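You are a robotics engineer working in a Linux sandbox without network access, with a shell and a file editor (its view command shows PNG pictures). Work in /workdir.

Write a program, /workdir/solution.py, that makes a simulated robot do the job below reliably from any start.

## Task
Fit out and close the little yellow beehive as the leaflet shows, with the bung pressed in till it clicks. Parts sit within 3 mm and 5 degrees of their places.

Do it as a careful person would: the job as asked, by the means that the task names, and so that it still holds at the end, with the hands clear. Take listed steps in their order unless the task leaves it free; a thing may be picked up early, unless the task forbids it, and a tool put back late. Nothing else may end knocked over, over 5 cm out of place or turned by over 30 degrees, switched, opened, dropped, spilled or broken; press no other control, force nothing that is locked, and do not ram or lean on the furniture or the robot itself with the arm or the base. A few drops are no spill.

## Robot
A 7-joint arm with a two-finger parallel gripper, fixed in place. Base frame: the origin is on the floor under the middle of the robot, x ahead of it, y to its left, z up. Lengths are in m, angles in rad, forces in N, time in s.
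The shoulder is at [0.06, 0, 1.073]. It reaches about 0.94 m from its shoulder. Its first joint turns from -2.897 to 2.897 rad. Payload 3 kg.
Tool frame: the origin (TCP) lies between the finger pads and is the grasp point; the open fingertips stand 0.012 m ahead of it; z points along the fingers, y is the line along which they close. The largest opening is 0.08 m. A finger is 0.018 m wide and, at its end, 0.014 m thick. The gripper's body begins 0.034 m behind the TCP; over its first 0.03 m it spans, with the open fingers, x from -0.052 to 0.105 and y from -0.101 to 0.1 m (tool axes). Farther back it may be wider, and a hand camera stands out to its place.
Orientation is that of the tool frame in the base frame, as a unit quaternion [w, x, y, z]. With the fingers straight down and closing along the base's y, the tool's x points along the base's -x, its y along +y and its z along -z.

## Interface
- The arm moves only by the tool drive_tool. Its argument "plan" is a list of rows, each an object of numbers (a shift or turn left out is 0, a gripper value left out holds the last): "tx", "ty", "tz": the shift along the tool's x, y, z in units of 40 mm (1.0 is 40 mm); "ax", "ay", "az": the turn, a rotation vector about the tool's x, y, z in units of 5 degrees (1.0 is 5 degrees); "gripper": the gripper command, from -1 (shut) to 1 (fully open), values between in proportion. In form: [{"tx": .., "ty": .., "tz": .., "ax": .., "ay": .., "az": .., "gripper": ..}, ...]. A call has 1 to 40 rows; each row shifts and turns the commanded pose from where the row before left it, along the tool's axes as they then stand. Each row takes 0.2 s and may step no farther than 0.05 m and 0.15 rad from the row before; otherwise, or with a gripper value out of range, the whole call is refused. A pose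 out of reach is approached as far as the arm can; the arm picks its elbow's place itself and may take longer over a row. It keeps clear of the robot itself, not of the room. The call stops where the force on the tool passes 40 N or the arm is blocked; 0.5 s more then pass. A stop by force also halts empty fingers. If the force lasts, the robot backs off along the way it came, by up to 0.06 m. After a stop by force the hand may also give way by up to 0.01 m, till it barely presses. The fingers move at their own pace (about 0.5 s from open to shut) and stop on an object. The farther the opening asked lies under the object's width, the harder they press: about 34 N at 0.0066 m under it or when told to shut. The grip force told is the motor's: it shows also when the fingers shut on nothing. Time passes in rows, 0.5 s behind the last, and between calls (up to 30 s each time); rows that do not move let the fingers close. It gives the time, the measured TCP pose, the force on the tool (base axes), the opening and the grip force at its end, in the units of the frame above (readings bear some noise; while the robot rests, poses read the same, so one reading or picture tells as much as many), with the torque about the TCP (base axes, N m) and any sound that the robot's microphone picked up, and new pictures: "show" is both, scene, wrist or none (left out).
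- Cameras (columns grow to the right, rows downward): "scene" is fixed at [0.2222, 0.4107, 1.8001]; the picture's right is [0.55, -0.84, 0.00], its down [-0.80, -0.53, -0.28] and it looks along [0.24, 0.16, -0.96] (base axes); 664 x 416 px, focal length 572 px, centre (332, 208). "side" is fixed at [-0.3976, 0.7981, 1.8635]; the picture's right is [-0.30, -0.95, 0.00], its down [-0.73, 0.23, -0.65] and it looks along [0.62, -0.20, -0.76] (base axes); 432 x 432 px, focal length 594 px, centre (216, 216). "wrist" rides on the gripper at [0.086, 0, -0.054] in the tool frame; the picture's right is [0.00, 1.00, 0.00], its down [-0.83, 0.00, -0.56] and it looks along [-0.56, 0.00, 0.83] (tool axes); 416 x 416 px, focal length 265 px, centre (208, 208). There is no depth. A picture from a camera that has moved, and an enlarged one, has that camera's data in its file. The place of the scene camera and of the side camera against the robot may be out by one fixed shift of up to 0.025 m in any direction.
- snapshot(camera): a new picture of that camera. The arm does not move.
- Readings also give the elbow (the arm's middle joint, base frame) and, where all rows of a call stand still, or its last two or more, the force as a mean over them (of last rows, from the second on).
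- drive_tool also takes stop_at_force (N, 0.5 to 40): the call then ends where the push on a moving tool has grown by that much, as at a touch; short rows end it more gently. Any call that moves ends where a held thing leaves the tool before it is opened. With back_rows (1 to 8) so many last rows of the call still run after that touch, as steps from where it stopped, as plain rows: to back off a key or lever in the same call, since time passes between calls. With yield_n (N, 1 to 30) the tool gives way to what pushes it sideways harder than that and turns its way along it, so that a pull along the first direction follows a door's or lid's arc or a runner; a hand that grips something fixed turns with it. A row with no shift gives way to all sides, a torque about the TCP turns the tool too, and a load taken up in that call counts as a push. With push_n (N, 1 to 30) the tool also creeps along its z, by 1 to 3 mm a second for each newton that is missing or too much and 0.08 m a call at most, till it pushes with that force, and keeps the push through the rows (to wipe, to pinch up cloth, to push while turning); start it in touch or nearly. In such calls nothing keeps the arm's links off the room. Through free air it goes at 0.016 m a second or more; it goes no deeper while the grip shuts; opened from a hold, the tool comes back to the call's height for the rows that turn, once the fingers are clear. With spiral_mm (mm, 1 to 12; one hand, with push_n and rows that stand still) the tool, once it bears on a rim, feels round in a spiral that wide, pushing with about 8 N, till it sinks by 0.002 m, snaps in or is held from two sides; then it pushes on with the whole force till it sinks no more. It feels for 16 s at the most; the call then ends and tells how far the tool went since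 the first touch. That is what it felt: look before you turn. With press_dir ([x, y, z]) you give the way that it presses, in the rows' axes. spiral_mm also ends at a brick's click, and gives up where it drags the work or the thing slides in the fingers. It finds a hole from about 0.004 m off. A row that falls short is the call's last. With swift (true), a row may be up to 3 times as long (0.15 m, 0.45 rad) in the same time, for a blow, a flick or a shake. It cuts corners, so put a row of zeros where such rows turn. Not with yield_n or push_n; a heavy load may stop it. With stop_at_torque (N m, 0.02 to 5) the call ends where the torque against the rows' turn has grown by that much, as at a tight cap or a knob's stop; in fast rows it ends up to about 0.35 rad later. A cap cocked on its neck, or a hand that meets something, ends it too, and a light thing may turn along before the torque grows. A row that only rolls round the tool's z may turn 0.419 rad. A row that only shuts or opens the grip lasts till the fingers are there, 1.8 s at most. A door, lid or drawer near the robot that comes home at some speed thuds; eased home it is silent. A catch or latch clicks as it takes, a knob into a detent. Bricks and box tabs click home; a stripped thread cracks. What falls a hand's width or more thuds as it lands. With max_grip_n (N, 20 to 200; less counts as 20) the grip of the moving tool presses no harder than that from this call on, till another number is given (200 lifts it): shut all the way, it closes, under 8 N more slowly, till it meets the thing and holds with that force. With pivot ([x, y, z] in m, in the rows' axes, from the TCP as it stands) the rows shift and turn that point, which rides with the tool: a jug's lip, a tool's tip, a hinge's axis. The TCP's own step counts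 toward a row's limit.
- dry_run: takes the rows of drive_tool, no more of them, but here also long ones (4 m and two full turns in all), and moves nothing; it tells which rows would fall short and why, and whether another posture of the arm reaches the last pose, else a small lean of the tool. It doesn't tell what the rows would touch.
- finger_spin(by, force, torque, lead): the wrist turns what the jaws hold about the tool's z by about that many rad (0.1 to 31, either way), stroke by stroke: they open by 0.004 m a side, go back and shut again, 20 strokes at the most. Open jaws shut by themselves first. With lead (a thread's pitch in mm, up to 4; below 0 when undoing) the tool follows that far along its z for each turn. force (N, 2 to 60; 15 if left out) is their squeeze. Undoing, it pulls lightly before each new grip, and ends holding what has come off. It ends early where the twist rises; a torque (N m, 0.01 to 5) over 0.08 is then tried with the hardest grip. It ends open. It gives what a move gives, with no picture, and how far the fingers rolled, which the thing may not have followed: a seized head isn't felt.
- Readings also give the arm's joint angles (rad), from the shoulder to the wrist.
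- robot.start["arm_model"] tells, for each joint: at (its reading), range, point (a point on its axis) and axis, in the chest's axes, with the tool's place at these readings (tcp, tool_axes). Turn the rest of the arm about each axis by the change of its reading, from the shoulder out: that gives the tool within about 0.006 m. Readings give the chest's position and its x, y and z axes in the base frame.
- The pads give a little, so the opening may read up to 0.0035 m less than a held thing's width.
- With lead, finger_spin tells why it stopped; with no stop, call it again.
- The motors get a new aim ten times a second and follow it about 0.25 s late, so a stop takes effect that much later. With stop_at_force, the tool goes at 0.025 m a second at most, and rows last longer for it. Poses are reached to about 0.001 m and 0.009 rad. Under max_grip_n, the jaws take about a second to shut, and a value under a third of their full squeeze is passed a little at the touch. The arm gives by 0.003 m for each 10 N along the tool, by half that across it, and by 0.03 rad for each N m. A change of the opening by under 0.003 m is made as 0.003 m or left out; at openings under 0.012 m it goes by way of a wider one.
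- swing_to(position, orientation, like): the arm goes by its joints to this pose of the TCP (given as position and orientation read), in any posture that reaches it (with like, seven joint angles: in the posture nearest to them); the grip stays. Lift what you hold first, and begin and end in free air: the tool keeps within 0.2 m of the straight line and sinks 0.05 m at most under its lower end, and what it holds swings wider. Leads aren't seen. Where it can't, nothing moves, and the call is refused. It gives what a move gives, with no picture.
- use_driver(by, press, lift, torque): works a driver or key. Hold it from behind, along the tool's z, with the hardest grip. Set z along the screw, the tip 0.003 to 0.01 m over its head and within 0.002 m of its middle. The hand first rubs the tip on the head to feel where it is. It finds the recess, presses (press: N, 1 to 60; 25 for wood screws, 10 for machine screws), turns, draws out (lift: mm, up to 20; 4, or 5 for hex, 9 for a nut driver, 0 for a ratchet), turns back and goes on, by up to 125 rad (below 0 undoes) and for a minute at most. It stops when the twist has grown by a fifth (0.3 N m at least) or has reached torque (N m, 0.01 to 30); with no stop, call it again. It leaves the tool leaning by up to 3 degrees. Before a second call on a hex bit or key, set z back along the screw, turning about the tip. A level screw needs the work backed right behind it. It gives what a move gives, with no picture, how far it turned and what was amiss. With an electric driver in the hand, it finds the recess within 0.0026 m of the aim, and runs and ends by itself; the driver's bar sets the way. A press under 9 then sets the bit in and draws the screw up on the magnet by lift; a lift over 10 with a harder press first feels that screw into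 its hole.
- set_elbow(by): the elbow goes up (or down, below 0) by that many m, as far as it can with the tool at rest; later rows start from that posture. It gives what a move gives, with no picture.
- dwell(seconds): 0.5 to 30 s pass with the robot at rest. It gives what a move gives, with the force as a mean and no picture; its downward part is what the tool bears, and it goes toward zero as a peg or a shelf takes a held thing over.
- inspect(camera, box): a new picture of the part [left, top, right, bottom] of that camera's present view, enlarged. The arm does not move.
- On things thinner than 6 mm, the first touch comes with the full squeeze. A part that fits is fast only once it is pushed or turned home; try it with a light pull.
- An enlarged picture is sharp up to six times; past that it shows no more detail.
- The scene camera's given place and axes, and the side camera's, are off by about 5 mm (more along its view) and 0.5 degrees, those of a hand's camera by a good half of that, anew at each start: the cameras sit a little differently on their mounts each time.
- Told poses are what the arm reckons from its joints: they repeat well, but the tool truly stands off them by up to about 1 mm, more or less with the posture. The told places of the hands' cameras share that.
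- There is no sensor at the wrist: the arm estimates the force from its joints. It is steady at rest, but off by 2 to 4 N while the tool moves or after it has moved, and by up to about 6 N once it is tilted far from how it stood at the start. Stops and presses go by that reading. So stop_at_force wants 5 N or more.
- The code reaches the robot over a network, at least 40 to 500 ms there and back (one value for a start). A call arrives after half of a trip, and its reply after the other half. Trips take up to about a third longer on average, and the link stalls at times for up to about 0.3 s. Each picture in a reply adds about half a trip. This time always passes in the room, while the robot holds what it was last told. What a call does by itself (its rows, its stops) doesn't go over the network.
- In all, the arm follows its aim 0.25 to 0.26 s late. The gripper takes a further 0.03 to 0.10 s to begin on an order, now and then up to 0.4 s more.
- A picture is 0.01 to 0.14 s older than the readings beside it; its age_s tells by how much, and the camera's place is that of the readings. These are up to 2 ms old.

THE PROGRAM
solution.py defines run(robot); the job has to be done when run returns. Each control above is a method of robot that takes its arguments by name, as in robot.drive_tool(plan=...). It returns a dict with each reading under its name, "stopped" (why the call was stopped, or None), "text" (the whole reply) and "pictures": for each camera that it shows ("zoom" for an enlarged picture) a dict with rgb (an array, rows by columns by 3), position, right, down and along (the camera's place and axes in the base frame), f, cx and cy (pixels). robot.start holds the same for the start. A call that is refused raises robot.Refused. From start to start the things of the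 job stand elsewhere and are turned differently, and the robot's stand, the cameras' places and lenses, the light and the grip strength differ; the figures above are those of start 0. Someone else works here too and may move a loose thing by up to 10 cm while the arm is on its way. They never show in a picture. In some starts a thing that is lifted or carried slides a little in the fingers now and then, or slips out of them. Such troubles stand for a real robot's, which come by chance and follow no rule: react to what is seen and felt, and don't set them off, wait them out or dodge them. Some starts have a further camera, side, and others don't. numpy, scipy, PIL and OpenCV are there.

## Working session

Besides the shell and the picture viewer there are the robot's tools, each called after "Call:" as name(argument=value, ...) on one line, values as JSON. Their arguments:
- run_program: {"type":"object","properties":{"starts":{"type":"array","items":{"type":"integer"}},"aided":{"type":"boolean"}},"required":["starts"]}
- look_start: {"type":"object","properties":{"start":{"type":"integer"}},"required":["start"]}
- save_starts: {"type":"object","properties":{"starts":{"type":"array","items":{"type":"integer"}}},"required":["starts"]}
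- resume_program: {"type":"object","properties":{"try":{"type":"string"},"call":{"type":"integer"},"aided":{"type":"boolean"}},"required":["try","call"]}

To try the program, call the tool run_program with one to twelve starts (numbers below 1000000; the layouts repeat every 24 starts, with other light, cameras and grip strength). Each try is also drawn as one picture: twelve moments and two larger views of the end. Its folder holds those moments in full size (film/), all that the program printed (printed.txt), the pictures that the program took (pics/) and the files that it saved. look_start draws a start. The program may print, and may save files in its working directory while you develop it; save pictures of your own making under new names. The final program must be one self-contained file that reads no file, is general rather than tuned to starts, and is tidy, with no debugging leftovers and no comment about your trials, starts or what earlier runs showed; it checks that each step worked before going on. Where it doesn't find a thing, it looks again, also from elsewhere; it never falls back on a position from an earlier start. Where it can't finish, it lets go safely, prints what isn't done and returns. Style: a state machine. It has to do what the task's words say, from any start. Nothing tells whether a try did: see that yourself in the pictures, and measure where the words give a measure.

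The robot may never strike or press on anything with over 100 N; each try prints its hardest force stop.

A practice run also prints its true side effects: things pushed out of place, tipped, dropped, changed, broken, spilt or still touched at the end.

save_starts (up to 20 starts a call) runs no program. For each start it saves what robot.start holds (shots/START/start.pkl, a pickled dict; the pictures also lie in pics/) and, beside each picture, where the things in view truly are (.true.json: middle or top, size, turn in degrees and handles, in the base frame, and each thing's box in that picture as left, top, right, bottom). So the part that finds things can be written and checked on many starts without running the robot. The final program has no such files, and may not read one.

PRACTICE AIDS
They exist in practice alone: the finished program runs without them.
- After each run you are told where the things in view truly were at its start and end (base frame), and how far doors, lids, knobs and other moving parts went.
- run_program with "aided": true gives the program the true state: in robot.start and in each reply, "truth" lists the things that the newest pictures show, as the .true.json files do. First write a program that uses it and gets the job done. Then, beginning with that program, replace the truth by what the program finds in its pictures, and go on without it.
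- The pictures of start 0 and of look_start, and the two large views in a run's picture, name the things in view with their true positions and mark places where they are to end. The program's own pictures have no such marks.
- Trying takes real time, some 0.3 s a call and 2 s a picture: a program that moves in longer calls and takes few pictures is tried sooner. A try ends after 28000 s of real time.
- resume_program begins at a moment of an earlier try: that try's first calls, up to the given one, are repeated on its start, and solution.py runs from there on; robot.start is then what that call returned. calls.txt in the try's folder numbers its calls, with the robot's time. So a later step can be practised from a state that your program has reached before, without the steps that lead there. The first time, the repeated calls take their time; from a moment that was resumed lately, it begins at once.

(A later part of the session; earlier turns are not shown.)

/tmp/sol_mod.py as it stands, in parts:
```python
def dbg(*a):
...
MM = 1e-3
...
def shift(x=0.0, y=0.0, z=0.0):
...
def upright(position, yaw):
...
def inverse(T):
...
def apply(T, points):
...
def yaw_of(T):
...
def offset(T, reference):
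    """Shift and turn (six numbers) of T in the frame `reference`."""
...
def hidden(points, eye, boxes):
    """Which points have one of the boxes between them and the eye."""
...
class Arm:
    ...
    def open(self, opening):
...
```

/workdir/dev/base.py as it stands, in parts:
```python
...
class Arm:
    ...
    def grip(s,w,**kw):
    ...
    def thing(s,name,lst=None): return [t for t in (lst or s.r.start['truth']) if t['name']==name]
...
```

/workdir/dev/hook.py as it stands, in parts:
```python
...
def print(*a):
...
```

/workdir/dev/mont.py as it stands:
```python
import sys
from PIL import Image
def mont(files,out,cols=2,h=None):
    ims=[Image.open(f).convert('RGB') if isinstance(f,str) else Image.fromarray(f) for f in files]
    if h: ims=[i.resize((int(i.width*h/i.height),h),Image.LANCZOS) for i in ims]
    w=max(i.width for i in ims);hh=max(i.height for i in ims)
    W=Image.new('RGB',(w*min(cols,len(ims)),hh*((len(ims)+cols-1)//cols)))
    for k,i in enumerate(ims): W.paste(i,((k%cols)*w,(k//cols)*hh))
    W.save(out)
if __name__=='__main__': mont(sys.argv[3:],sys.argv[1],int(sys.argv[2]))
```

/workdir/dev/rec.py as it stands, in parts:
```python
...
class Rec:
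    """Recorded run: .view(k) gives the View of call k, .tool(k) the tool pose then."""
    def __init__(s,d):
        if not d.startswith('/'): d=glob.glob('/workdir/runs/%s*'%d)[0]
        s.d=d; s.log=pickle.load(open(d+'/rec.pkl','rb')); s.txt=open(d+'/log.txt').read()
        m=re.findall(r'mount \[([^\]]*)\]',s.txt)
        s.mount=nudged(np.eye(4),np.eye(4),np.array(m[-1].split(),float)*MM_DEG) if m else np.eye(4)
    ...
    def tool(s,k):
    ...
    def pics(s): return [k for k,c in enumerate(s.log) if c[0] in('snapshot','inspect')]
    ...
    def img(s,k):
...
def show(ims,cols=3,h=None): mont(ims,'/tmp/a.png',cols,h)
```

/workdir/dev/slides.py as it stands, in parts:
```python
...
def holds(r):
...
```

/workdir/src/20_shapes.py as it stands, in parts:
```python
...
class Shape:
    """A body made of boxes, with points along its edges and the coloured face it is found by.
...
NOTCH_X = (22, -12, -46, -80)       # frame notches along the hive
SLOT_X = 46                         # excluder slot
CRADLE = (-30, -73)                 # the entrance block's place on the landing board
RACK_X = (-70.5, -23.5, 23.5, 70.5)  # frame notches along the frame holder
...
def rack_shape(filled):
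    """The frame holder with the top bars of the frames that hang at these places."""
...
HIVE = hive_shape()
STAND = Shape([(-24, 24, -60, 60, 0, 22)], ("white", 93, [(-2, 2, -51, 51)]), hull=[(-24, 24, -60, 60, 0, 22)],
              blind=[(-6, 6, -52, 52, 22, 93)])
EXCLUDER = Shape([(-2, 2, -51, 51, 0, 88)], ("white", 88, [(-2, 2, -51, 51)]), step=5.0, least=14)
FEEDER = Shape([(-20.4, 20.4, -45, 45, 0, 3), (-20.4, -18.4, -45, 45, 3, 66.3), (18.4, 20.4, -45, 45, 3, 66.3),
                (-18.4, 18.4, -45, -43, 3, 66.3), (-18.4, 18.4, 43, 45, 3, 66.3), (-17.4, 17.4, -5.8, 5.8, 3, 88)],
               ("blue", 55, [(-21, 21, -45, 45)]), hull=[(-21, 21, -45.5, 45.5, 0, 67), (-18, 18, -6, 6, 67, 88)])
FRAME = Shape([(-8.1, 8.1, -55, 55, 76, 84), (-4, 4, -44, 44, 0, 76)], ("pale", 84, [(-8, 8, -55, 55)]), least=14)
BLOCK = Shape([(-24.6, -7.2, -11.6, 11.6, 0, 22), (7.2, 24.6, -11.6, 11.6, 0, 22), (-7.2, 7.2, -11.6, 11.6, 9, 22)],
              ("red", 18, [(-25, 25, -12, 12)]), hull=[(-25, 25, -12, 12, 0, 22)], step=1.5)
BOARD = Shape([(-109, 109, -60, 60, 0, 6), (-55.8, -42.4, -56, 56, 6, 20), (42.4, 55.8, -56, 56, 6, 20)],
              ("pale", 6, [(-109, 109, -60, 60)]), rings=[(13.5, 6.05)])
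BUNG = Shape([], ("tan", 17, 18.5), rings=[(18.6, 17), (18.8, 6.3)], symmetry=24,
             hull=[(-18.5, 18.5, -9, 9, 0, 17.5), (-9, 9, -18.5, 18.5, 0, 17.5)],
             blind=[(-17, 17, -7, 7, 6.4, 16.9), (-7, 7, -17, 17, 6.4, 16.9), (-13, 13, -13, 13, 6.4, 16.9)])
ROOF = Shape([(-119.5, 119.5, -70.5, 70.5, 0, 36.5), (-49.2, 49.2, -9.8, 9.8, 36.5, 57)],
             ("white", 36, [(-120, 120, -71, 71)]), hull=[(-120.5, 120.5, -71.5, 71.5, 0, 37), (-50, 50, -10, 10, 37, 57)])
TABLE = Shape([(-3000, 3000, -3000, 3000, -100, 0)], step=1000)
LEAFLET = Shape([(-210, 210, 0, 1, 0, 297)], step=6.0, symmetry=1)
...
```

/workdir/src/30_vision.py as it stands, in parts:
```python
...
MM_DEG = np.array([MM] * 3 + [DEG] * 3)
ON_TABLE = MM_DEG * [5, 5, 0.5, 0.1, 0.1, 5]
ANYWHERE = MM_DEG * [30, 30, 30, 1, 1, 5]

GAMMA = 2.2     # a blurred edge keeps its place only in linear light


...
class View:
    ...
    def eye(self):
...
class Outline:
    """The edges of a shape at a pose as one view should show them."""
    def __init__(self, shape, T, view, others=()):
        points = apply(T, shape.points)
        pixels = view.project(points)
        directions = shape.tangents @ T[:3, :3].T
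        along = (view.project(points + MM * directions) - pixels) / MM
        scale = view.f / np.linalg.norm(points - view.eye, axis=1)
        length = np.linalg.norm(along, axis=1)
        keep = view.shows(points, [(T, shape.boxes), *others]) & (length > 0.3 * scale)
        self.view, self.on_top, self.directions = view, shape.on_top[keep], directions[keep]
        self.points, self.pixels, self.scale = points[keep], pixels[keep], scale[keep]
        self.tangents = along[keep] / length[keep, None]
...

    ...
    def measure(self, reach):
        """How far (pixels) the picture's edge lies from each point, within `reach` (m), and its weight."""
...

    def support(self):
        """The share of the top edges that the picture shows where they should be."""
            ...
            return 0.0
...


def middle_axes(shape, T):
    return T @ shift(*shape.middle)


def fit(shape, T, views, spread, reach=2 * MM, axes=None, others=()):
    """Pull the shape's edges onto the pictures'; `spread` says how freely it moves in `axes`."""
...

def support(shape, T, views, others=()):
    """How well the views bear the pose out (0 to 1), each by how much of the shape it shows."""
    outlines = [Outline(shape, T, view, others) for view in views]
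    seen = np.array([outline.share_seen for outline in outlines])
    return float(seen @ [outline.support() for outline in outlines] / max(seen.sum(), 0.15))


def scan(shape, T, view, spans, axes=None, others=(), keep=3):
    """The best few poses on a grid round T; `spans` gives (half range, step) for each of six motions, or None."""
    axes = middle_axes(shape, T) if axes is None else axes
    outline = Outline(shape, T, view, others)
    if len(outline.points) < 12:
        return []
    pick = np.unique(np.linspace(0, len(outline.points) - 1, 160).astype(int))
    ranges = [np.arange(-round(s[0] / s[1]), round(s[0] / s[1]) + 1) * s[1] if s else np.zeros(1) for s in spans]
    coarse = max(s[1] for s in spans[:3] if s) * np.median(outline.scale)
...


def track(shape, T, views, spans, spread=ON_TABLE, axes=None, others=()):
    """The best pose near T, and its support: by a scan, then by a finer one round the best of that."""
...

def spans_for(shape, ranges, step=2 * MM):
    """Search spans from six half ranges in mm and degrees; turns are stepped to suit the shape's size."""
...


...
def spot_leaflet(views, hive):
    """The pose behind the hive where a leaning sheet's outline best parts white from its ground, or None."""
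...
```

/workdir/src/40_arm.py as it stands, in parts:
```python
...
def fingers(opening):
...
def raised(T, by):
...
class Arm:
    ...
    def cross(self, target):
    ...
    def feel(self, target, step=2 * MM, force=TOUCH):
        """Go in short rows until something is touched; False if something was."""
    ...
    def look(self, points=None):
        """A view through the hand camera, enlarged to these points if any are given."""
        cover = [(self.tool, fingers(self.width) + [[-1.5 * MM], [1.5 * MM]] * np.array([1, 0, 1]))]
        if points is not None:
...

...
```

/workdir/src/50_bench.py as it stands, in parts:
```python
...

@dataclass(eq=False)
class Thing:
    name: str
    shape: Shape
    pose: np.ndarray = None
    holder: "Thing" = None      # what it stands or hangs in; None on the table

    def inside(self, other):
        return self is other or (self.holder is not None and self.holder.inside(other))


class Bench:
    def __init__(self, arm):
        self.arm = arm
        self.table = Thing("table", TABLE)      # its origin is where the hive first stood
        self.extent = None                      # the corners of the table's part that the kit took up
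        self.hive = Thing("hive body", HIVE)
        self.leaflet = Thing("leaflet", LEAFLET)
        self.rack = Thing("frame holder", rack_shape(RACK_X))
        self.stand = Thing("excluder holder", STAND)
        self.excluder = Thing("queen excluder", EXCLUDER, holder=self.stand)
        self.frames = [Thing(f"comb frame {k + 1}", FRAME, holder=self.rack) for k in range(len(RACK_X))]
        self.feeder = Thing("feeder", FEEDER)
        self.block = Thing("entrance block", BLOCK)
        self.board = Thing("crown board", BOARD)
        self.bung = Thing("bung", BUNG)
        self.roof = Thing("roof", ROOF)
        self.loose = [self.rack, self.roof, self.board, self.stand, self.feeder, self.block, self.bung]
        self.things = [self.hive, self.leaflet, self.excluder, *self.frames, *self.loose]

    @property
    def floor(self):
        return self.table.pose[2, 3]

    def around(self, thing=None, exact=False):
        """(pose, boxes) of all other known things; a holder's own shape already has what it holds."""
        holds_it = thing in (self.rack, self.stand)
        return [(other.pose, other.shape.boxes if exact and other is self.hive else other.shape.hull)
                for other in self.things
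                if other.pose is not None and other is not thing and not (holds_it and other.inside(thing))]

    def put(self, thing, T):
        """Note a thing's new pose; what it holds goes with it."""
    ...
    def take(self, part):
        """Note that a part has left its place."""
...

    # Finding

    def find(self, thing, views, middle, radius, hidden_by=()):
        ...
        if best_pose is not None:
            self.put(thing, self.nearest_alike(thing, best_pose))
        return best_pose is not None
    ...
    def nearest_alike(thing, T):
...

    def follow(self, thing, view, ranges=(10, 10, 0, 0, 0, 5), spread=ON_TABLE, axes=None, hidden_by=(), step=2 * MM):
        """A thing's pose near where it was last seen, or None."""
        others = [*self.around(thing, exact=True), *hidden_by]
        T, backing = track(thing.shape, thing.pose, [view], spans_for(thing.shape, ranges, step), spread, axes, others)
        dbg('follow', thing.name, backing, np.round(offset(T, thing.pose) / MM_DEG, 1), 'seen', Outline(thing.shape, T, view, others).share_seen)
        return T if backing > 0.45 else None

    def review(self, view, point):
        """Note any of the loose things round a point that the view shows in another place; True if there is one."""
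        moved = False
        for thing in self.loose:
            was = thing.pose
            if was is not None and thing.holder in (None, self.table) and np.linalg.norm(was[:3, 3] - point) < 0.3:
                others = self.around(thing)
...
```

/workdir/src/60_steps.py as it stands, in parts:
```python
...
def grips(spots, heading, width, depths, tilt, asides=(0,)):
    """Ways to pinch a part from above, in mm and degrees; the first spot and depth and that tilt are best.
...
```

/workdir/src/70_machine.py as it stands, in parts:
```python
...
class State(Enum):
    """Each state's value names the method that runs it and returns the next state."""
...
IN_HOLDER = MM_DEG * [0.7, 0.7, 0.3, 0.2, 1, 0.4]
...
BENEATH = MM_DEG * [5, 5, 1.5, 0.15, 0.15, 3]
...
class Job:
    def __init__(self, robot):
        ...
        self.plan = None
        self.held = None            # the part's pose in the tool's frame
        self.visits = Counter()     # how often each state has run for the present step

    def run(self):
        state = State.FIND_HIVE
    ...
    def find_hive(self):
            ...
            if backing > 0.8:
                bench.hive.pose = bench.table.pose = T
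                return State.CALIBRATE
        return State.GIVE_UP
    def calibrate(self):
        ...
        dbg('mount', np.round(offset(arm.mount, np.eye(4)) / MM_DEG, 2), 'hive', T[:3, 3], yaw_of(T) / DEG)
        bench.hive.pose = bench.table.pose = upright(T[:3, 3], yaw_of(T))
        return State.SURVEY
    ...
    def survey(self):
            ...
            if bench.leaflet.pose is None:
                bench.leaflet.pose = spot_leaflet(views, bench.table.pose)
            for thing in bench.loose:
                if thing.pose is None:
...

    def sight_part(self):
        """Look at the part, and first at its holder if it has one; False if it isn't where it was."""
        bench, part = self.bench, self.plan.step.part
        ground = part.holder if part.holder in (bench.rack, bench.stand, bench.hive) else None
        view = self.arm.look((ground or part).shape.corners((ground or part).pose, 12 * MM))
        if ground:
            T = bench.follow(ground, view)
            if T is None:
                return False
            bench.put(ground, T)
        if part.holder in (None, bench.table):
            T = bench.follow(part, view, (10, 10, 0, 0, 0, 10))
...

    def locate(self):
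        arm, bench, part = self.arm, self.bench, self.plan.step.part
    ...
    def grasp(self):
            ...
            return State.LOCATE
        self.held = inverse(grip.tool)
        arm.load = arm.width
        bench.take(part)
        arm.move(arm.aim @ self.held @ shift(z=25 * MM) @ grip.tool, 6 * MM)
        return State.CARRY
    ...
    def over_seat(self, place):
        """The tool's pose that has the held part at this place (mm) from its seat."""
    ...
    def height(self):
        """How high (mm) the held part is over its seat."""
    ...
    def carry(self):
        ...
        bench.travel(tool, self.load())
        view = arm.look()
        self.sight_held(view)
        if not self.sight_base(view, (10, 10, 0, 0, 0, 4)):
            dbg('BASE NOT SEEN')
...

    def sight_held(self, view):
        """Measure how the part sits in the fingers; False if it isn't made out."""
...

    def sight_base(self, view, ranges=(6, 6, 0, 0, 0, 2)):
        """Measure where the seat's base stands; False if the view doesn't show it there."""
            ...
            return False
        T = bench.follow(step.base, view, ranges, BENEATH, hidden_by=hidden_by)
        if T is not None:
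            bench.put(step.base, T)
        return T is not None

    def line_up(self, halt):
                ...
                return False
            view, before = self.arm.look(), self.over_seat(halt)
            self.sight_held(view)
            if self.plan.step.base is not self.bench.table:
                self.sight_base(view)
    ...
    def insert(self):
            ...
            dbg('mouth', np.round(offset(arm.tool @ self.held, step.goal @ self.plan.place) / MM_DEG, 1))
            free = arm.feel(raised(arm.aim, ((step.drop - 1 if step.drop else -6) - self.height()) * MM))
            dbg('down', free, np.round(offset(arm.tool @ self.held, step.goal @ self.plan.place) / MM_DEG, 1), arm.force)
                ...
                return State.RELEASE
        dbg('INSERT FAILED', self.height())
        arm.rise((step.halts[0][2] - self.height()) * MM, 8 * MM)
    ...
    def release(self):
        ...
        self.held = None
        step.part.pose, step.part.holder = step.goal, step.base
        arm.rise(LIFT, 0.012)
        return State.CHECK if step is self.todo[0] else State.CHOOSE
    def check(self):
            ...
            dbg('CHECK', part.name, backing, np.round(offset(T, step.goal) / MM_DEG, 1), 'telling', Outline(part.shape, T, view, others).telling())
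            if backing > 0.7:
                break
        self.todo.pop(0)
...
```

View /tmp/a.png

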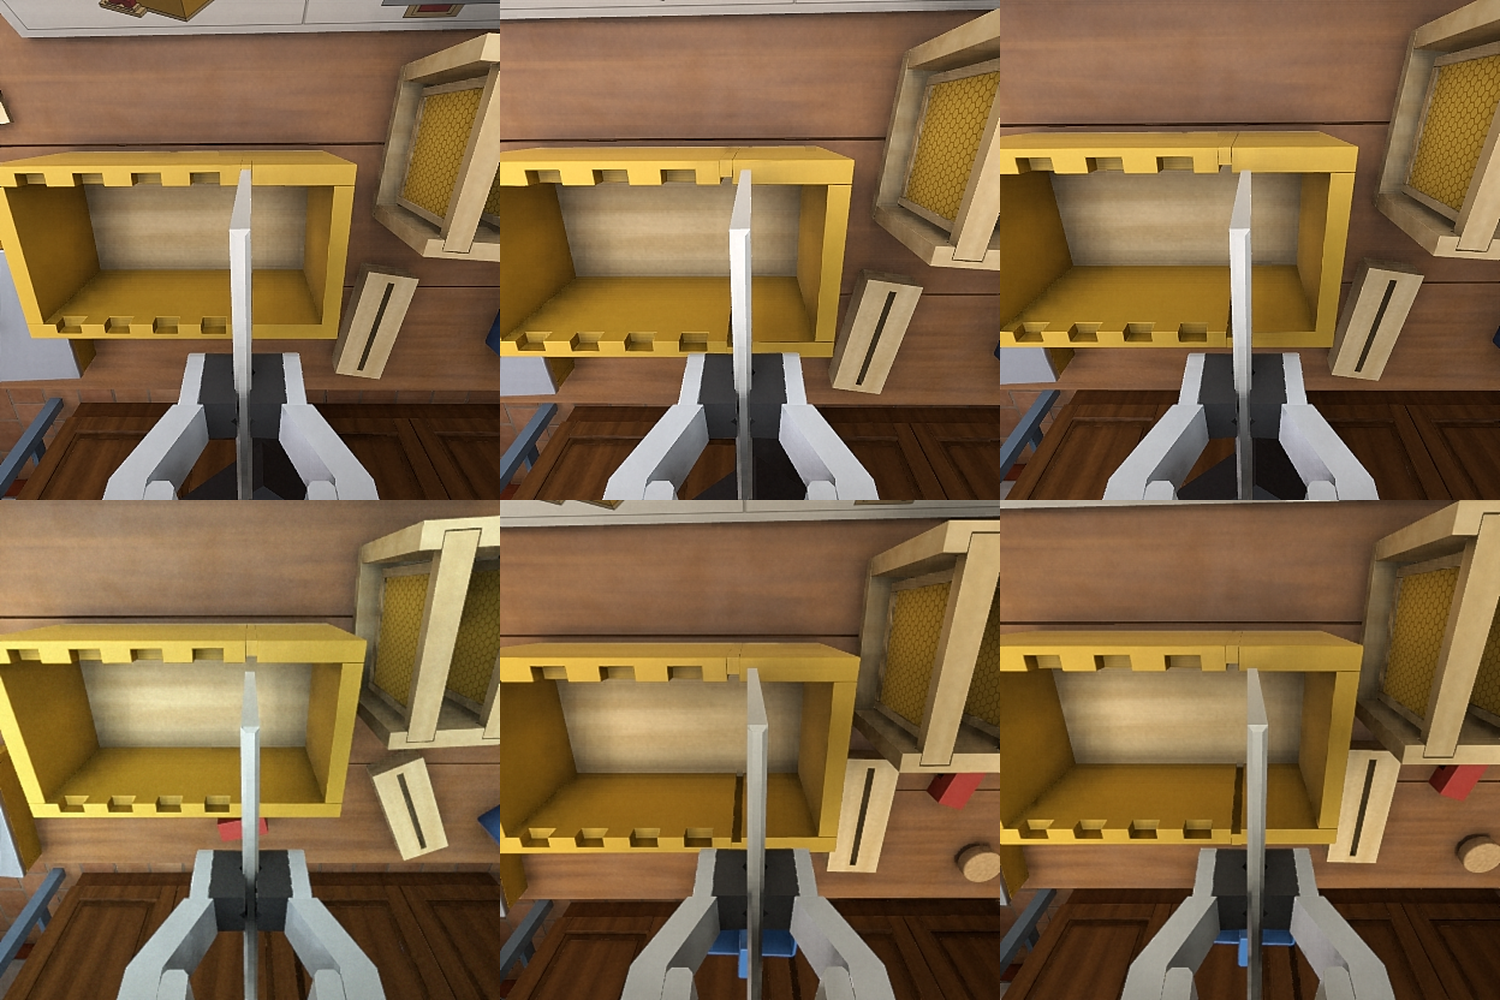

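```bash
cd /workdir/dev && cat > series.py <<'E'
from slides import *
r=Rec(sys.argv[1]); k0=int(sys.argv[2])
for name,k,j,t in holds(r):
    if not k<=k0<=j: continue
    rel0=apply(inverse(r.tool(k)),t['centre']); last=rel0; out=[]; prev=None
    for i in range(k,min(j+1,k+int(sys.argv[3]))):
        if r.log[i][0]!='drive_tool': continue
        x=min([x for x in r.log[i][2]['truth'] if x['name']==name],key=lambda x:np.linalg.norm(apply(inverse(r.tool(i)),x['centre'])-rel0)); rel=apply(inverse(r.tool(i)),x['centre'])
        out.append('%d:%s t%d z%d w%.1f'%(i,','.join('%.1f'%v for v in (rel-rel0)/MM),x['tilt'],x['foot_top_z'][0]*1000-740,r.log[i][2]['width']*1000))
    print(name,' | '.join(out))
E
python series.py 016_start4 40 26; python series.py 016_start10 34 16;  python series.py 016_start11 244 14; python - <<'E'
from rec import *
ims=[]
for n,k in(('016_start2',382),('016_start11',384),('015',359),('016_start1',216),('016_start1',404),('016_start1',409)):
    r=Rec(n); k=max(p for p in r.pics() if p<=k); im=r.img(k); ims.append(im[200:400,108:308] if k!=216 else im)
show(ims,3,400)
E
```

```text
queen excluder 36:0.0,0.0,0.0 t3 z5 w3.7 | 37:0.5,-0.2,0.4 t3 z29 w3.7 | 38:0.3,-0.7,0.4 t3 z151 w3.7 | 39:0.7,-2.1,0.4 t1 z151 w3.7 | 40:0.5,-2.0,0.1 t1 z151 w3.7 | 42:-0.5,-2.1,0.2 t0 z136 w3.7 | 44:-0.0,-2.6,0.6 t1 z150 w3.7 | 45:0.3,-2.2,0.6 t1 z149 w3.7 | 46:0.2,-1.6,-0.1 t1 z135 w3.7 | 47:0.0,-1.7,-0.1 t1 z135 w3.7 | 49:-0.5,-2.3,0.5 t1 z110 w3.7 | 51:-0.3,-1.9,0.3 t1 z110 w3.7 | 52:-0.3,-2.0,-0.1 t1 z107 w3.7 | 53:-0.6,-1.8,0.5 t1 z105 w3.7 | 54:-0.5,-2.1,0.5 t1 z104 w3.7 | 55:0.1,-2.2,-0.1 t1 z102 w3.7 | 56:-0.0,-2.4,-0.2 t0 z24 w3.7 | 57:-0.5,-1.5,4.1 t0 z10 w3.5 | 58:-0.3,-2.0,3.8 t0 z131 w3.5 | 59:-1.0,-1.9,4.6 t0 z130 w3.5 | 61:-0.2,-1.6,4.1 t4 z126 w3.5
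queen excluder 31:0.0,0.0,0.0 t1 z5 w4.1 | 32:0.1,0.5,-0.2 t1 z30 w4.3 | 33:0.2,0.8,0.4 t1 z151 w4.3 | 34:2.7,0.8,1.4 t0 z150 w4.3 | 35:2.9,0.9,1.4 t0 z150 w4.3 | 37:3.5,0.6,0.5 t0 z135 w4.3 | 39:2.8,0.9,0.9 t1 z151 w4.3 | 40:3.2,0.8,1.2 t0 z151 w4.3 | 41:3.2,0.1,0.7 t0 z135 w4.3 | 42:3.3,0.1,1.0 t0 z136 w4.3 | 44:3.8,1.0,0.7 t0 z110 w4.3 | 46:3.4,0.6,0.7 t2 z108 w4.3
comb frame 237:0.0,0.0,0.0 t0 z16 w14.8 | 238:-0.2,-0.0,0.4 t0 z41 w14.8 | 239:-0.6,0.4,1.0 t0 z150 w14.8 | 240:-1.2,1.5,0.9 t2 z149 w14.8 | 241:-0.8,1.2,0.4 t2 z149 w14.8 | 242:-1.3,1.5,0.9 t2 z129 w14.8 | 244:-1.7,1.9,0.4 t2 z147 w14.8 | 245:-1.7,1.6,0.5 t2 z147 w14.8 | 246:-1.5,1.2,0.9 t2 z127 w14.8 | 247:-1.5,1.4,1.2 t2 z128 w14.8 | 249:-1.8,0.9,0.5 t2 z31 w14.8
```

View /tmp/a.png

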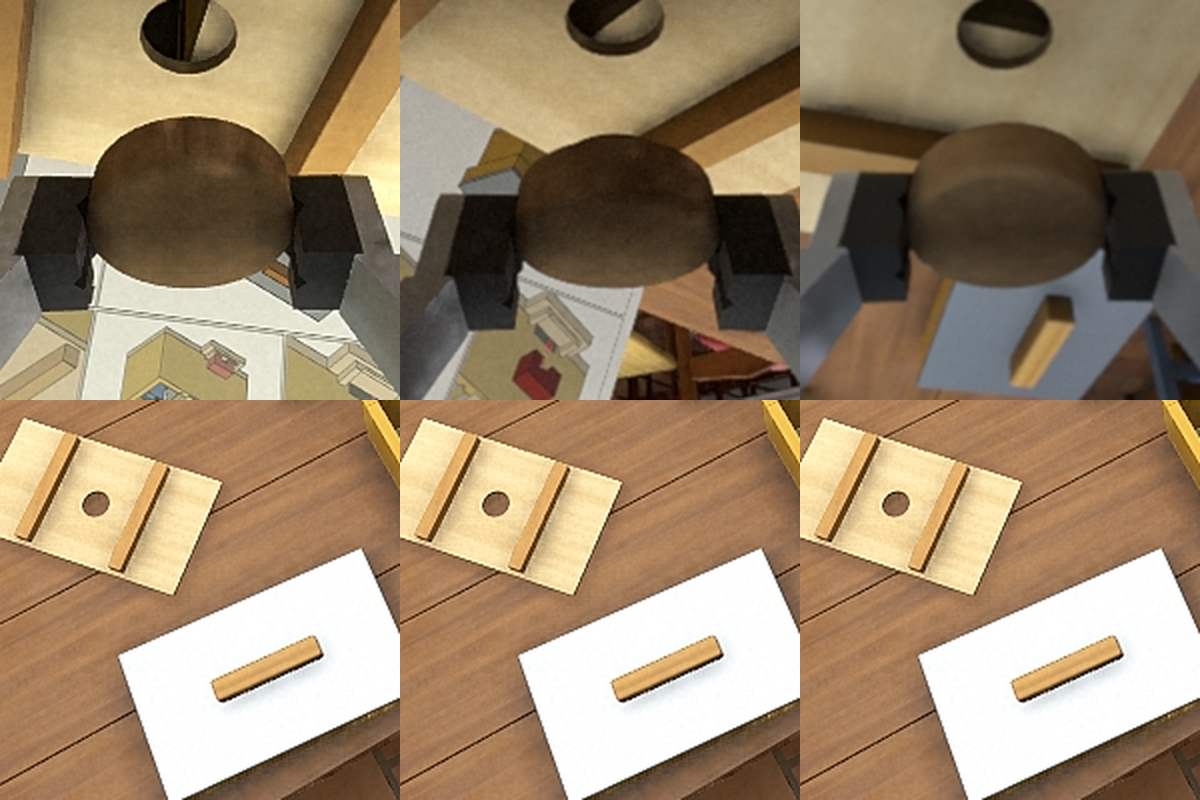

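```bash
cd /workdir && python - <<'E'
s=open('dev/rec.py').read()
s=s.replace("d=glob.glob('/workdir/runs/%s*'%d)[0]","d=(glob.glob('/workdir/runs/%s'%d)+glob.glob('/workdir/runs/%s_*'%d))[0]")
open('dev/rec.py','w').write(s)
E
cp solution.py /tmp/keep.py; cat > solution.py <<'E'
def run(robot):
    robot.inspect(camera="wrist", box=[165,130,235,200])
    robot.drive_tool(plan=[{"tz":0.3,"ty":0.1}]*2)
    robot.inspect(camera="wrist", box=[165,130,235,200])
    robot.drive_tool(plan=[{"tz":-0.5,"tx":-0.4}]*2)
    robot.inspect(camera="wrist", box=[165,130,235,200])
E
```

```text
(no output)
```

Call:
resume_program(try="016_start3", call=45, aided=true)

```text
start 3: the program ran to its end; ended at 115 s after 5 calls; force stops 0; side effects: mh grid is still touched; picture: runs/017_start3/film.png
truly, at the start (base frame, m): comb frame middle [0.557, 0.442, 0.797], turned -49.0 degrees; comb frame middle [0.587, 0.407, 0.797], turned -49.0 degrees; comb frame middle [0.618, 0.371, 0.797], turned -49.0 degrees; comb frame middle [0.649, 0.336, 0.797], turned -49.0 degrees; queen excluder middle [0.427, 0.332, 0.789], turned -54.0 degrees; bee feeder middle [0.545, 0.228, 0.784], turned -51.0 degrees; entrance block middle [0.556, 0.157, 0.751], turned 52.0 degrees; crown board middle [0.282, 0.803, 0.75], turned -34.0 degrees; hive roof middle [0.144, 0.637, 0.768], turned -42.0 degrees; feed hole bung middle [0.791, 0.367, 0.749], turned 115.0 degrees
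truly, at the end (base frame, m): comb frame middle [0.557, 0.442, 0.797], turned -49.0 degrees; comb frame middle [0.587, 0.407, 0.797], turned -49.0 degrees; comb frame middle [0.618, 0.371, 0.797], turned -49.0 degrees; comb frame middle [0.649, 0.336, 0.797], turned -49.0 degrees; queen excluder middle [0.407, 0.471, 0.927], turned 135.0 degrees; bee feeder middle [0.545, 0.228, 0.784], turned -51.0 degrees; entrance block middle [0.556, 0.157, 0.751], turned 52.0 degrees; crown board middle [0.282, 0.803, 0.75], turned -34.0 degrees; hive roof middle [0.144, 0.637, 0.768], turned -42.0 degrees; feed hole bung middle [0.791, 0.367, 0.749], turned 115.0 degrees; mating hive body middle [0.373, 0.514, 0.79], turned -45.0 degrees; excluder holder middle [0.429, 0.331, 0.751], turned -54.0 degrees; frame holder middle [0.603, 0.389, 0.79], turned -49.0 degrees; beehive leaflet middle [0.616, 0.637, 0.873], turned -45.0 degrees
```

```bash
cd /workdir && ls runs/017_start3/pics | head -20 && python dev/mont.py /tmp/a.png 3 $(ls runs/017_start3/pics/*zoom*.png | tail -3) && python -c "
from PIL import Image; print(Image.open('/tmp/a.png').size)"
```

```text
061_wrist.json
061_wrist.png
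062_zoom.json
062_zoom.png
064_zoom.json
064_zoom.png
066_zoom.json
066_zoom.png
(1248, 416)
```

View /tmp/a.png

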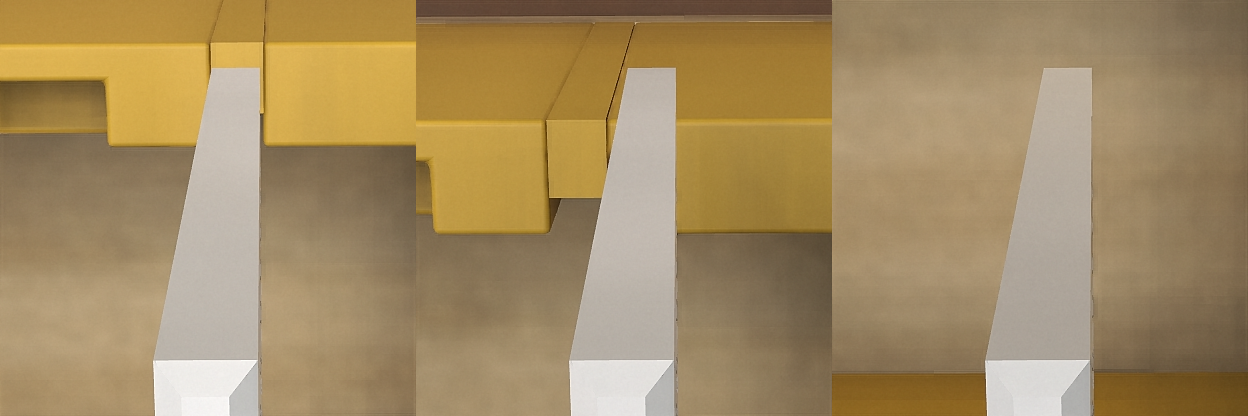

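```bash
cd /workdir && rng(){ W=${4:-105} dev/lg $1 | awk -F'[][]' -v a=$2 -v b=$3 '$2>=a && $2<=b' | grep -v "STOP\|lookout\|at grasp"; echo; }; rng 016_start1 208 229; rng 016_start1 372 436;  rng 016_start11 262 274; rng 016_start11 298 309; rng 016_start2 168 178; grep -h CHECK runs/016*/log.txt | grep -v == | awk '{n=$3" "$4; sub(/ [01]\..*/,"",n); for(i=3;i<8;i++) if($i ~ /^[01]\.[0-9][0-9][0-9]$/){a[n]=a[n]" "substr($i,1,4);break}} END{for(k in a) print k":"a[k]}'
```

```text
[211] held0 0.985 [-0.3 -0.3 -1.1 0.1 -0.1 -0.1] seen 0.670
[211] follow hive body 0.974 [-0.1 -0.2 0 0 0 0 ] seen 0.651
[216] held0 0.446 [ 0.5 -0.2 -0.9 0 -0.1 -0.1] seen 0.650
[216] HELD1 0.688 [-0.2 -0.1 -1.4 0.1 -5.9 -0.1]
[216] HELD1 0.974 [ 0.3 0.3 -0.4 0 -0.1 -0.1]
[216] follow hive body 0.957 [ 0.4 0.1 0 -0.1 0 0 ] seen 0.648
[218] held0 1.000 [ 0.2 0.1 -1.1 0 0.1 -0.1] seen 0.670
[218] follow hive body 1.000 [-0.2 -0.2 0.5 0 0 0 ] seen 0.293
[227] mouth [-0.5 0 10.9 0 0 0.1]
[228] down False [ 0.2 -0.7 8.6 0 0 0.1] [-0.1 -2.7 1.9]
[228] INSERT FAILED 8.645

[377] mouth [ 0.4 -0.2 5.5 -0.4 -0.3 -0.3]
[378] down False [ 0.3 -0.3 0.6 -0.4 -0.2 -0.3] [ 0.1 -1.2 1.2]
[383] CHECK crown board 0.964 [ 0.2 -0.1 0.1 0 0 -0.3] telling 0.384
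[383] == CHOOSE bung
[383] plan 0.131 [ 0 0. 20.5] tilt 0 aside 0.000 
[386] find excluder holder False 0.560
[387] follow bung 1.000 [ 0.2 -0.1 0.1 0 0 0 ] seen 1.000
[389] follow bung 0.868 [ 0.5 0.1 0.1 0 0 0 ] seen 1.000
[400] shut 35.900 [-0.48 -0.47 -0.08 0.29 -0.49 -0.1 ] [ 0.7 -2.7 0.6]
[404] held0 0.584 [-0.4 0.1 0.1 0 0.5 0 ] seen 0.833
[404] HELD1 0.798 [ 8.1 0.1 -0.2 0 -12.5 0 ]
[404] follow crown board 0.914 [ 0.1 0 0.3 0 0 -0.3] seen 0.715
[409] held0 0.706 [ 8.2 0.1 -0.3 0 -12.4 0 ] seen 0.859
[409] HELD1 0.839 [-4.1 0.2 2. 0 0.5 0 ]
[409] follow crown board 0.962 [ 0.1 -0.1 0 0 0 0 ] seen 0.762
[411] held0 0.700 [-3.8 0.1 2.1 0.1 0.5 0 ] seen 0.833
[411] follow crown board 0.886 [-0.2 0.4 0 0 0 0 ] seen 0.744
[413] held0 0.712 [-4.1 0.2 1.9 0.1 0.6 0 ] seen 0.821
[413] follow crown board 0.957 [ 0.1 -0.3 0 0 0 0.1] seen 0.562
[418] mouth [-0.3 -0.2 9.4 0 0.3 -0.4]
[419] down False [-0.3 -0.2 3.6 0 0.3 -0.4] [-0.3 -0.6 1. ]
[419] == PRESS bung
[420] pressed 1.650 [ 1.4 -1. 2.4] 
[425] follow crown board 0.918 [ 0.6 0.6 0.1 0 0. 0 ] seen 0.854
[425] CHECK bung 0.552 [ 0.3 4.3 0 0 0 0 ] telling 0.390
[427] follow crown board 0.983 [-0.5 -0.2 -0.2 0 0. -0.1] seen 0.730
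[427] CHECK bung 0.506 [ 0.2 3.1 0 0 0 0 ] telling 0.397
[427] == CHOOSE roof
[427] plan 0.027 [-1.2 0 52.6] tilt 12 aside 0.000 
[431] follow roof 0.996 [ 0.6 0 -0.2 0 0 0 ] seen 0.848
[433] follow roof 0.851 [ 1.1 -0.3 0.3 0 0 0.1] seen 0.613

[266] follow entrance block 1.000 [-0.4 0.6 0 0. 0 0. ] seen 1.000
[268] follow entrance block 0.061 [ 9.9 -10.3 0 0 0 -5.1] seen 0.989
[268] == SEARCH entrance block
[272] find entrance block True 0.902
[272] == CHOOSE entrance block
[272] plan 0.145 [0 -5.2 23.9] tilt 32 aside 0.000 

[299] held0 0.977 [ 0.2 0 -0.3 0.2 -0.2 -0.1] seen 0.717
[299] follow hive body 0.947 [-0.2 0.2 -0.1 0 0 0. ] seen 0.626
[307] mouth [-0.1 -0.2 8.4 -0.2 -0.3 0 ]
[308] down False [-0.1 0.2 3.1 -0.1 -0.3 -0.1] [ 0.8 -1.3 1.2]
[308] INSERT FAILED 3.115

[176] mouth [-0.3 0.7 11.6 0.1 0.3 0.3]
[177] down False [-0.3 0.6 8.4 0.1 0.3 0.3] [ 0.6 -1.2 0.1]
[177] INSERT FAILED 8.372

bung: 0.55 0.50 0.93 0.91
feeder: 0.82 0.79 0.82 0.86 0.88 0.91
queen excluder: 0.98 0.90 0.96 0.74 0.88 1.00
comb frame: 1.00 1.00 1.00 1.00 0.94 1.00 1.00 1.00 1.00 1.00 1.00 1.00 1.00 0.99 1.00 0.99 0.96 1.00 1.00 1.00
entrance block: 0.93 0.75 0.69 0.77 0.95 0.95
crown board: 0.96 0.96 0.97 0.97 0.94
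roof: 0.90 0.86
```

```bash
cd /workdir && cp /tmp/keep.py solution.py && python - <<'E'
def sub(f,a,b,n=1):
    s=open(f).read(); assert s.count(a)>=1,(f,a); open(f,'w').write(s.replace(a,b) if n==0 else s.replace(a,b,n))
def cut(f,a,b,new):
    s=open(f).read(); i=s.index(a); j=s.index(b,i); open(f,'w').write(s[:i]+new+s[j:])
f='src/20_shapes.py'
cut(f,'STAND = Shape','EXCLUDER = Shape','''EMPTY_STAND = Shape([(-24, 24, -60, 60, 0, 22)], ("pale", 22, [(-24, 24, -60, 60)]))
FULL_STAND = Shape([(-24, 24, -60, 60, 0, 22)], ("white", 93, [(-2, 2, -51, 51)]), hull=[(-24, 24, -60, 60, 0, 22)],
                   blind=[(-6, 6, -52, 52, 22, 93)])
''')
f='src/30_vision.py'
sub(f,'''        self.view, self.on_top,''','''        self.solid = T, shape.boxes
        self.view, self.on_top,''')
cut(f,'    def support(self):','def middle_axes','''    def hits(self, within):
        """How clearly (0 to 1) the picture shows an edge this close to each point."""
        miss, weight = self.measure(1.3 * within)
        return (np.abs(miss) < np.maximum(within * self.scale, 0.9)) * np.minimum(2 * weight, 1)

    def outermost(self):
        """Which points stand against the background."""
        back, rays = inverse(self.solid[0]), self.points - self.view.eye
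        aside = np.cross(self.directions, rays)
        aside *= 0.7 * MM / np.linalg.norm(aside, axis=1, keepdims=True)
        left, right = (hidden(apply(back, self.view.eye + 3 * (rays + s * aside)), apply(back, self.view.eye), self.solid[1])
                       for s in (-1, 1))
        return ~(left & right)


''')
cut(f,'def support(shape','def scan(','''def support(shape, T, views, others=()):
    """The share of the shape's top edges that the views show where they should be."""
    outlines = [Outline(shape, T, view, others) for view in views]
    shown = sum(o.share_seen * o.hits(0.6 * MM)[o.on_top].mean() for o in outlines if o.on_top.sum() >= 12)
    return float(shown / max(sum(o.share_seen for o in outlines), 0.15))


def support_aloft(shape, T, views, others=()):
    """The same for a part in the air, of which all edges count, and most those against the background."""
    outlines = [o for o in (Outline(shape, T, view, others) for view in views) if len(o.points)]
    trust = [np.where(o.outermost(), 1, 0.4) for o in outlines]
    return float(sum(t @ o.hits(0.4 * MM) for t, o in zip(trust, outlines)) / max(sum(t.sum() for t in trust), 20))


''')
sub(f,'''def spans_for(''','''def track_held(shape, T, views, tool, others):
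    """The pose of a part in the fingers, its support, and whether it has slid away from T."""
    still = fit(shape, T, views, HELD_FAST, MM, tool, others)
    best = still, support_aloft(shape, still, views, others), False
    merit = best[1] + 0.05
    for view, ranges in itertools.product(views, [(9, 0, 9, 0, 0, 0), (9, 0, 9, 0, 12, 0)]) if merit < 1 else ():
        for guess in scan(shape, T, view, spans_for(shape, ranges, 1.2 * MM), tool, others):
            P = fit(shape, guess, views, HELD_LOOSELY, 1.2 * MM, tool, others)
            backing = support_aloft(shape, P, views, others)
            doubt = 0.02 * np.sum((offset(P @ inverse(T) @ tool, tool) / (5 * MM_DEG)) ** 2)
            if backing - doubt > merit:
                best, merit = (P, backing, True), backing - doubt
    return best


def spans_for(''')
sub(f,'''ANYWHERE = MM_DEG * [30, 30, 30, 1, 1, 5]
''','''ANYWHERE = MM_DEG * [30, 30, 30, 1, 1, 5]
HELD_FAST = MM_DEG * [0.3, 0.3, 0.15, 0.3, 0.2, 0.2]
HELD_LOOSELY = MM_DEG * [1.5, 0.3, 1.5, 0.3, 1, 0.2]
''')
f='src/40_arm.py'
sub(f,"fingers(self.width) + [[","fingers(self.width + 2 * MM) + [[")

f='src/50_bench.py'
cut(f,'@dataclass(eq=False)','    # Finding','''@dataclass(eq=False)
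class Thing:
    name: str
    shape: Shape
    holder: "Thing" = None      # what it stands on or hangs in
    place: np.ndarray = None    # its pose there; None if that isn't known, or if the hand has it

    @property
    def pose(self):
        ground = self.holder.pose if self.holder else np.eye(4)
        return None if ground is None or self.place is None else ground @ self.place

    @pose.setter
    def pose(self, T):
        self.place = inverse(self.holder.pose) @ T if self.holder else T


class Bench:
    def __init__(self, arm):
        self.arm = arm
        self.table = table = Thing("table", TABLE)  # its origin is where the hive first stood
        self.extent = None                          # the corners of the table's part that the kit took up
        self.hive = Thing("hive body", HIVE, table)
        self.leaflet = Thing("leaflet", LEAFLET, table)
        self.rack = Thing("frame holder", rack_shape(RACK_X), table)
        self.stand = Thing("excluder holder", FULL_STAND, table)
        self.excluder = Thing("queen excluder", EXCLUDER, self.stand, shift(z=5 * MM))
        self.frames = [Thing(f"comb frame {k}", FRAME, self.rack, shift(x * MM, 0, 15 * MM))
                       for k, x in enumerate(RACK_X, 1)]
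        self.feeder = Thing("feeder", FEEDER, table)
        self.block = Thing("entrance block", BLOCK, table)
        self.board = Thing("crown board", BOARD, table)
        self.bung = Thing("bung", BUNG, table)
        self.roof = Thing("roof", ROOF, table)
        self.loose = [self.rack, self.roof, self.board, self.stand, self.feeder, self.block, self.bung]
        self.things = [self.hive, self.leaflet, self.excluder, *self.frames, *self.loose]

    @property
    def floor(self):
        return self.table.pose[2, 3]

    def around(self, thing=None, exact=False):
        """(pose, boxes) of all other known things; the holders' own shapes already have what they hold."""
        holds_it = thing in (self.rack, self.stand)
        return [(other.pose, other.shape.boxes if exact and other is self.hive else other.shape.hull)
                for other in self.things
                if other.pose is not None and other is not thing and not (holds_it and other.holder is thing)]

    def lodge(self, part, holder, place):
        """Note that a part has come to rest somewhere or, with no place, has left."""
        part.holder, part.place = holder, place
        self.rack.shape = rack_shape([x for frame, x in zip(self.frames, RACK_X) if frame.holder is self.rack])
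        self.stand.shape = FULL_STAND if self.excluder.holder is self.stand else EMPTY_STAND

''')
sub(f,"self.put(thing, self.nearest_alike(thing, best_pose))","thing.pose = self.nearest_alike(thing, best_pose)")
sub(f,"thing.holder in (None, self.table) and","thing.holder is self.table and")
cut(f,'    def follow(','    def review(','''    def follow(self, thing, view, ranges=(10, 10, 0, 0, 0, 5), spread=ON_TABLE, axes=None, hidden_by=(), step=2 * MM):
        """Measure a thing's pose near where it was last seen; False if it isn't there."""
        others = [*self.around(thing, exact=True), *hidden_by]
        T, backing = track(thing.shape, thing.pose, [view], spans_for(thing.shape, ranges, step), spread, axes, others)
        dbg('follow', thing.name, backing, np.round(offset(T, thing.pose) / MM_DEG, 1), 'seen', Outline(thing.shape, T, view, others).share_seen)
        if backing > 0.55:
            thing.pose = T
        return backing > 0.55

''')

f='src/60_steps.py'
cut(f,'@dataclass\nclass Step','@dataclass\nclass Plan','''@dataclass(eq=False)
class Step:
    """Putting a part on a seat. Places and heights are in mm from the seat."""
    part: Thing
    base: Thing                     # what it goes on or in
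    seat: np.ndarray                # its pose there
    grips: list
    halts: tuple = ((0, 0, 110),)   # places from which to look on the way in
    mouth: float = 10               # the height from which it goes straight down
    slack: float = 8                # held up higher than this, it has missed its seat
    drop: float = 0                 # the height at which the fingers have to let go
    any_grips: list = None          # the grips that serve just to move it about on the table

    @property
    def goal(self):
        return self.base.pose @ self.seat


def leaflet_steps(bench):
    """The steps in the leaflet's order."""
    def at(*place):
        return shift(*np.array(place) * MM)

    def frame_step(frame, x):
        """There is no room for a finger beside the outer frames: they are held high and let into their notches."""
        depth, tilt, slack, drop = (5.5, 0, 7.4, 6) if x in (min(NOTCH_X), max(NOTCH_X)) else (12, 12, 5, 0)
        return Step(frame, hive, at(x, 0, 15), grips([(0, 0, 84)], 90, 16, (depth,), tilt),
                    [(0, 0, 115), (0, 0, 19)], 11, slack, drop)

    hive, board = bench.hive, bench.board
    block_grips = grips([(0, -y, 22) for y in (2, 4, 6, 8, 10)], 90, 50, (13, 9), 24, (0, -11, 11))
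    across_block = grips([(-x, 0, 22) for x in (0, 8, 16)], 0, 24, (15,), 0, (0, -12, 12, -24, 24))
    bar_spots = [(x, y, 20) for y in (0, -20, -40) for x in (49, -49)]
    return [
        Step(bench.excluder, hive, at(SLOT_X, 0, 10), grips([(0, 0, 88)], 90, 4, (18, 12), 12),
             [(0, 0, 125), (6, 0, 100)], 92.5),
        Step(bench.feeder, hive, at(73, 0, 10), grips([(0, 0, 88)], 0, 12, (17, 12), 8), [(0, 0, 125), (0, 0, 102)], 95),
        *map(frame_step, bench.frames, NOTCH_X),
        Step(bench.block, hive, at(*CRADLE, 10), block_grips, mouth=8, slack=2.2, any_grips=across_block + block_grips),
        Step(board, hive, at(0, 0, 100), grips(bar_spots, 90, 14, (12,), 4, (0, -12, 12)), [(0, 0, 45), (0, 0, 15)], 4),
        Step(bench.bung, board, at(0, 0, 0), grips([(0, 0, 17.5)], 0, 37, (9,), 0, (0, -9, 9, -18, 18)),
             [(0, 0, 50), (0, 0, 20)], 8, 3.5),
        Step(bench.roof, board, at(0, 0, -10), grips([(0, 0, 57)], 0, 20, (18,), 8, (0, -12, 12)), [(0, 0, 55)], 19, 5),
    ]


''')

f='src/70_machine.py'
cut(f,'    def sight_part(self):','    def locate','''    def sight_part(self):
        """Look at the part, and first at its holder if it has one; False if it isn't where it was."""
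        bench, part = self.bench, self.plan.step.part
        whole = part.holder if part.holder in (bench.rack, bench.stand) else part
        view = self.arm.look(whole.shape.corners(whole.pose, 12 * MM))
        if whole is part:
            return bench.follow(part, view, (10, 10, 0, 0, 0, 10))
        return (bench.follow(whole, view)
                and bench.follow(part, view, (2, 0, 0, 0, 4, 0), IN_HOLDER, part.pose @ shift(z=8 * MM), step=MM))

''')
sub(f,'''        bench.take(part)
''','''        self.origin = part.holder, part.place
        bench.lodge(part, None, None)
''')
sub(f,'''        self.held = inverse(grip.tool)
''','''        self.held = self.anchor = inverse(grip.tool)
''')
sub(f,'''                self.held = None
                state = State.SEARCH
''','''                self.held = None
                self.bench.lodge(self.plan.step.part, *self.origin)
                state = State.CHOOSE
''')
cut(f,'    def sight_held(self','    def sight_base(','''    def sight_held(self):
        """Measure how the part sits in the fingers; gives the wide one of the views taken for that."""
        arm, shape = self.arm, self.plan.step.part.shape
        corners = shape.corners(self.held, 5 * MM)
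        near_end = apply(arm.tool, corners[corners[:, 0] > corners[:, 0].max() - 0.06])
        views = [arm.look()] + ([arm.look(near_end)] if shape.radius < 0.1 else [])
        T, backing, slid = track_held(shape, arm.tool @ self.anchor, views, arm.tool, self.bench.around(exact=True))
        dbg('HELD1' if slid else 'held', backing, np.round(offset(inverse(arm.tool) @ T @ self.plan.grip.tool, np.eye(4)) / MM_DEG, 1))
        if backing > 0.5:
            self.held = inverse(arm.tool) @ T
            self.anchor = self.held if slid else self.anchor
        return views[0]

''')
sub(f,'''        view = arm.look()
        self.sight_held(view)
        if not self.sight_base(view, (10''','''        if not self.sight_base(self.sight_held(), (10''')
sub(f,'''        T = bench.follow(step.base, view, ranges, BENEATH, hidden_by=hidden_by)
        if T is not None:
            bench.put(step.base, T)
        return T is not None
''','''        return bench.follow(step.base, view, ranges, BENEATH, hidden_by=hidden_by)
''')
sub(f,'''            view, before = self.arm.look(), self.over_seat(halt)
            self.sight_held(view)
''','''            before = self.over_seat(halt)
            view = self.sight_held()
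''')
cut(f,'            free = arm.feel(raised(arm.aim, ((step.drop',"        dbg('INSERT FAILED'",'''            free = arm.feel(raised(arm.aim, ((step.drop or -7) - self.height()) * MM))
            dbg('down', free, np.round(offset(arm.tool @ self.held, step.goal @ self.plan.place) / MM_DEG, 1), arm.force)
            if self.height() > step.slack:
                self.sight_held()
            if self.height() < step.slack:
                return State.PRESS if step.part is self.bench.bung else State.RELEASE
''')
sub(f,"        step.part.pose, step.part.holder = step.goal, step.base\n","        self.bench.lodge(step.part, step.base, step.seat)\n")
sub(f,"bench.hive.pose = bench.table.pose = T\n","bench.table.pose, bench.hive.place = T, np.eye(4)\n")
sub(f,"bench.hive.pose = bench.table.pose = upright(T[:3, 3], yaw_of(T))","bench.table.pose = upright(T[:3, 3], yaw_of(T))")
sub(f,'''                bench.leaflet.pose = spot_leaflet(views, bench.table.pose)
''','''                T = spot_leaflet(views, bench.table.pose)
                bench.leaflet.place = None if T is None else inverse(bench.table.pose) @ T
''')
sub(f,'''        if backing > 0.7:
                break''','''        if backing > 0.65:
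                break''')
E
dev/build.sh; grep -h -A3 "lookout" runs/016_start[89]/log.txt | tail -22 | cut -c1-110 | grep -v travel
```

```text
1477 solution.py
[244] held0 0.953 [ 1.1 -0.1 -1.  -0.  -0.2  0.1] seen 0.830
[244] follow hive body 0.934 [ 0.1 -0.  -0.4 -0.  -0.   0. ] seen 0.657
--
[281] lookout [ -0.  -0. 110.]
[285] held0 0.987 [-1.2  0.1  0.7 -0.1  1.2  0. ] seen 0.859
[285] follow hive body 0.975 [-0.4 -0.2 -0.4 -0.   0.  -0. ] seen 0.592
--
[321] lookout [-0.  0. 45.]
[325] held0 0.951 [ 0.5  0.1 -0.3 -0.2 -0.1  0. ] seen 0.485
[325] follow hive body 0.741 [-0.1 -0.3 -0.2 -0.   0.  -0.1] seen 0.351
--
[366] lookout [ 0. -0. 50.]
[371] held0 0.601 [-0.4 -0.1  0.2  0.   0.1  0. ] seen 0.872
[371] HELD1 0.833 [  7.7  -0.   -0.1   0.  -12.8  -0. ]
--
[412] lookout [-0. -0. 55.]
[416] held0 0.833 [-0.4 -0.   0.2 -0.  -0.4 -0. ] seen 0.399
[416] BASE NOT SEEN
```

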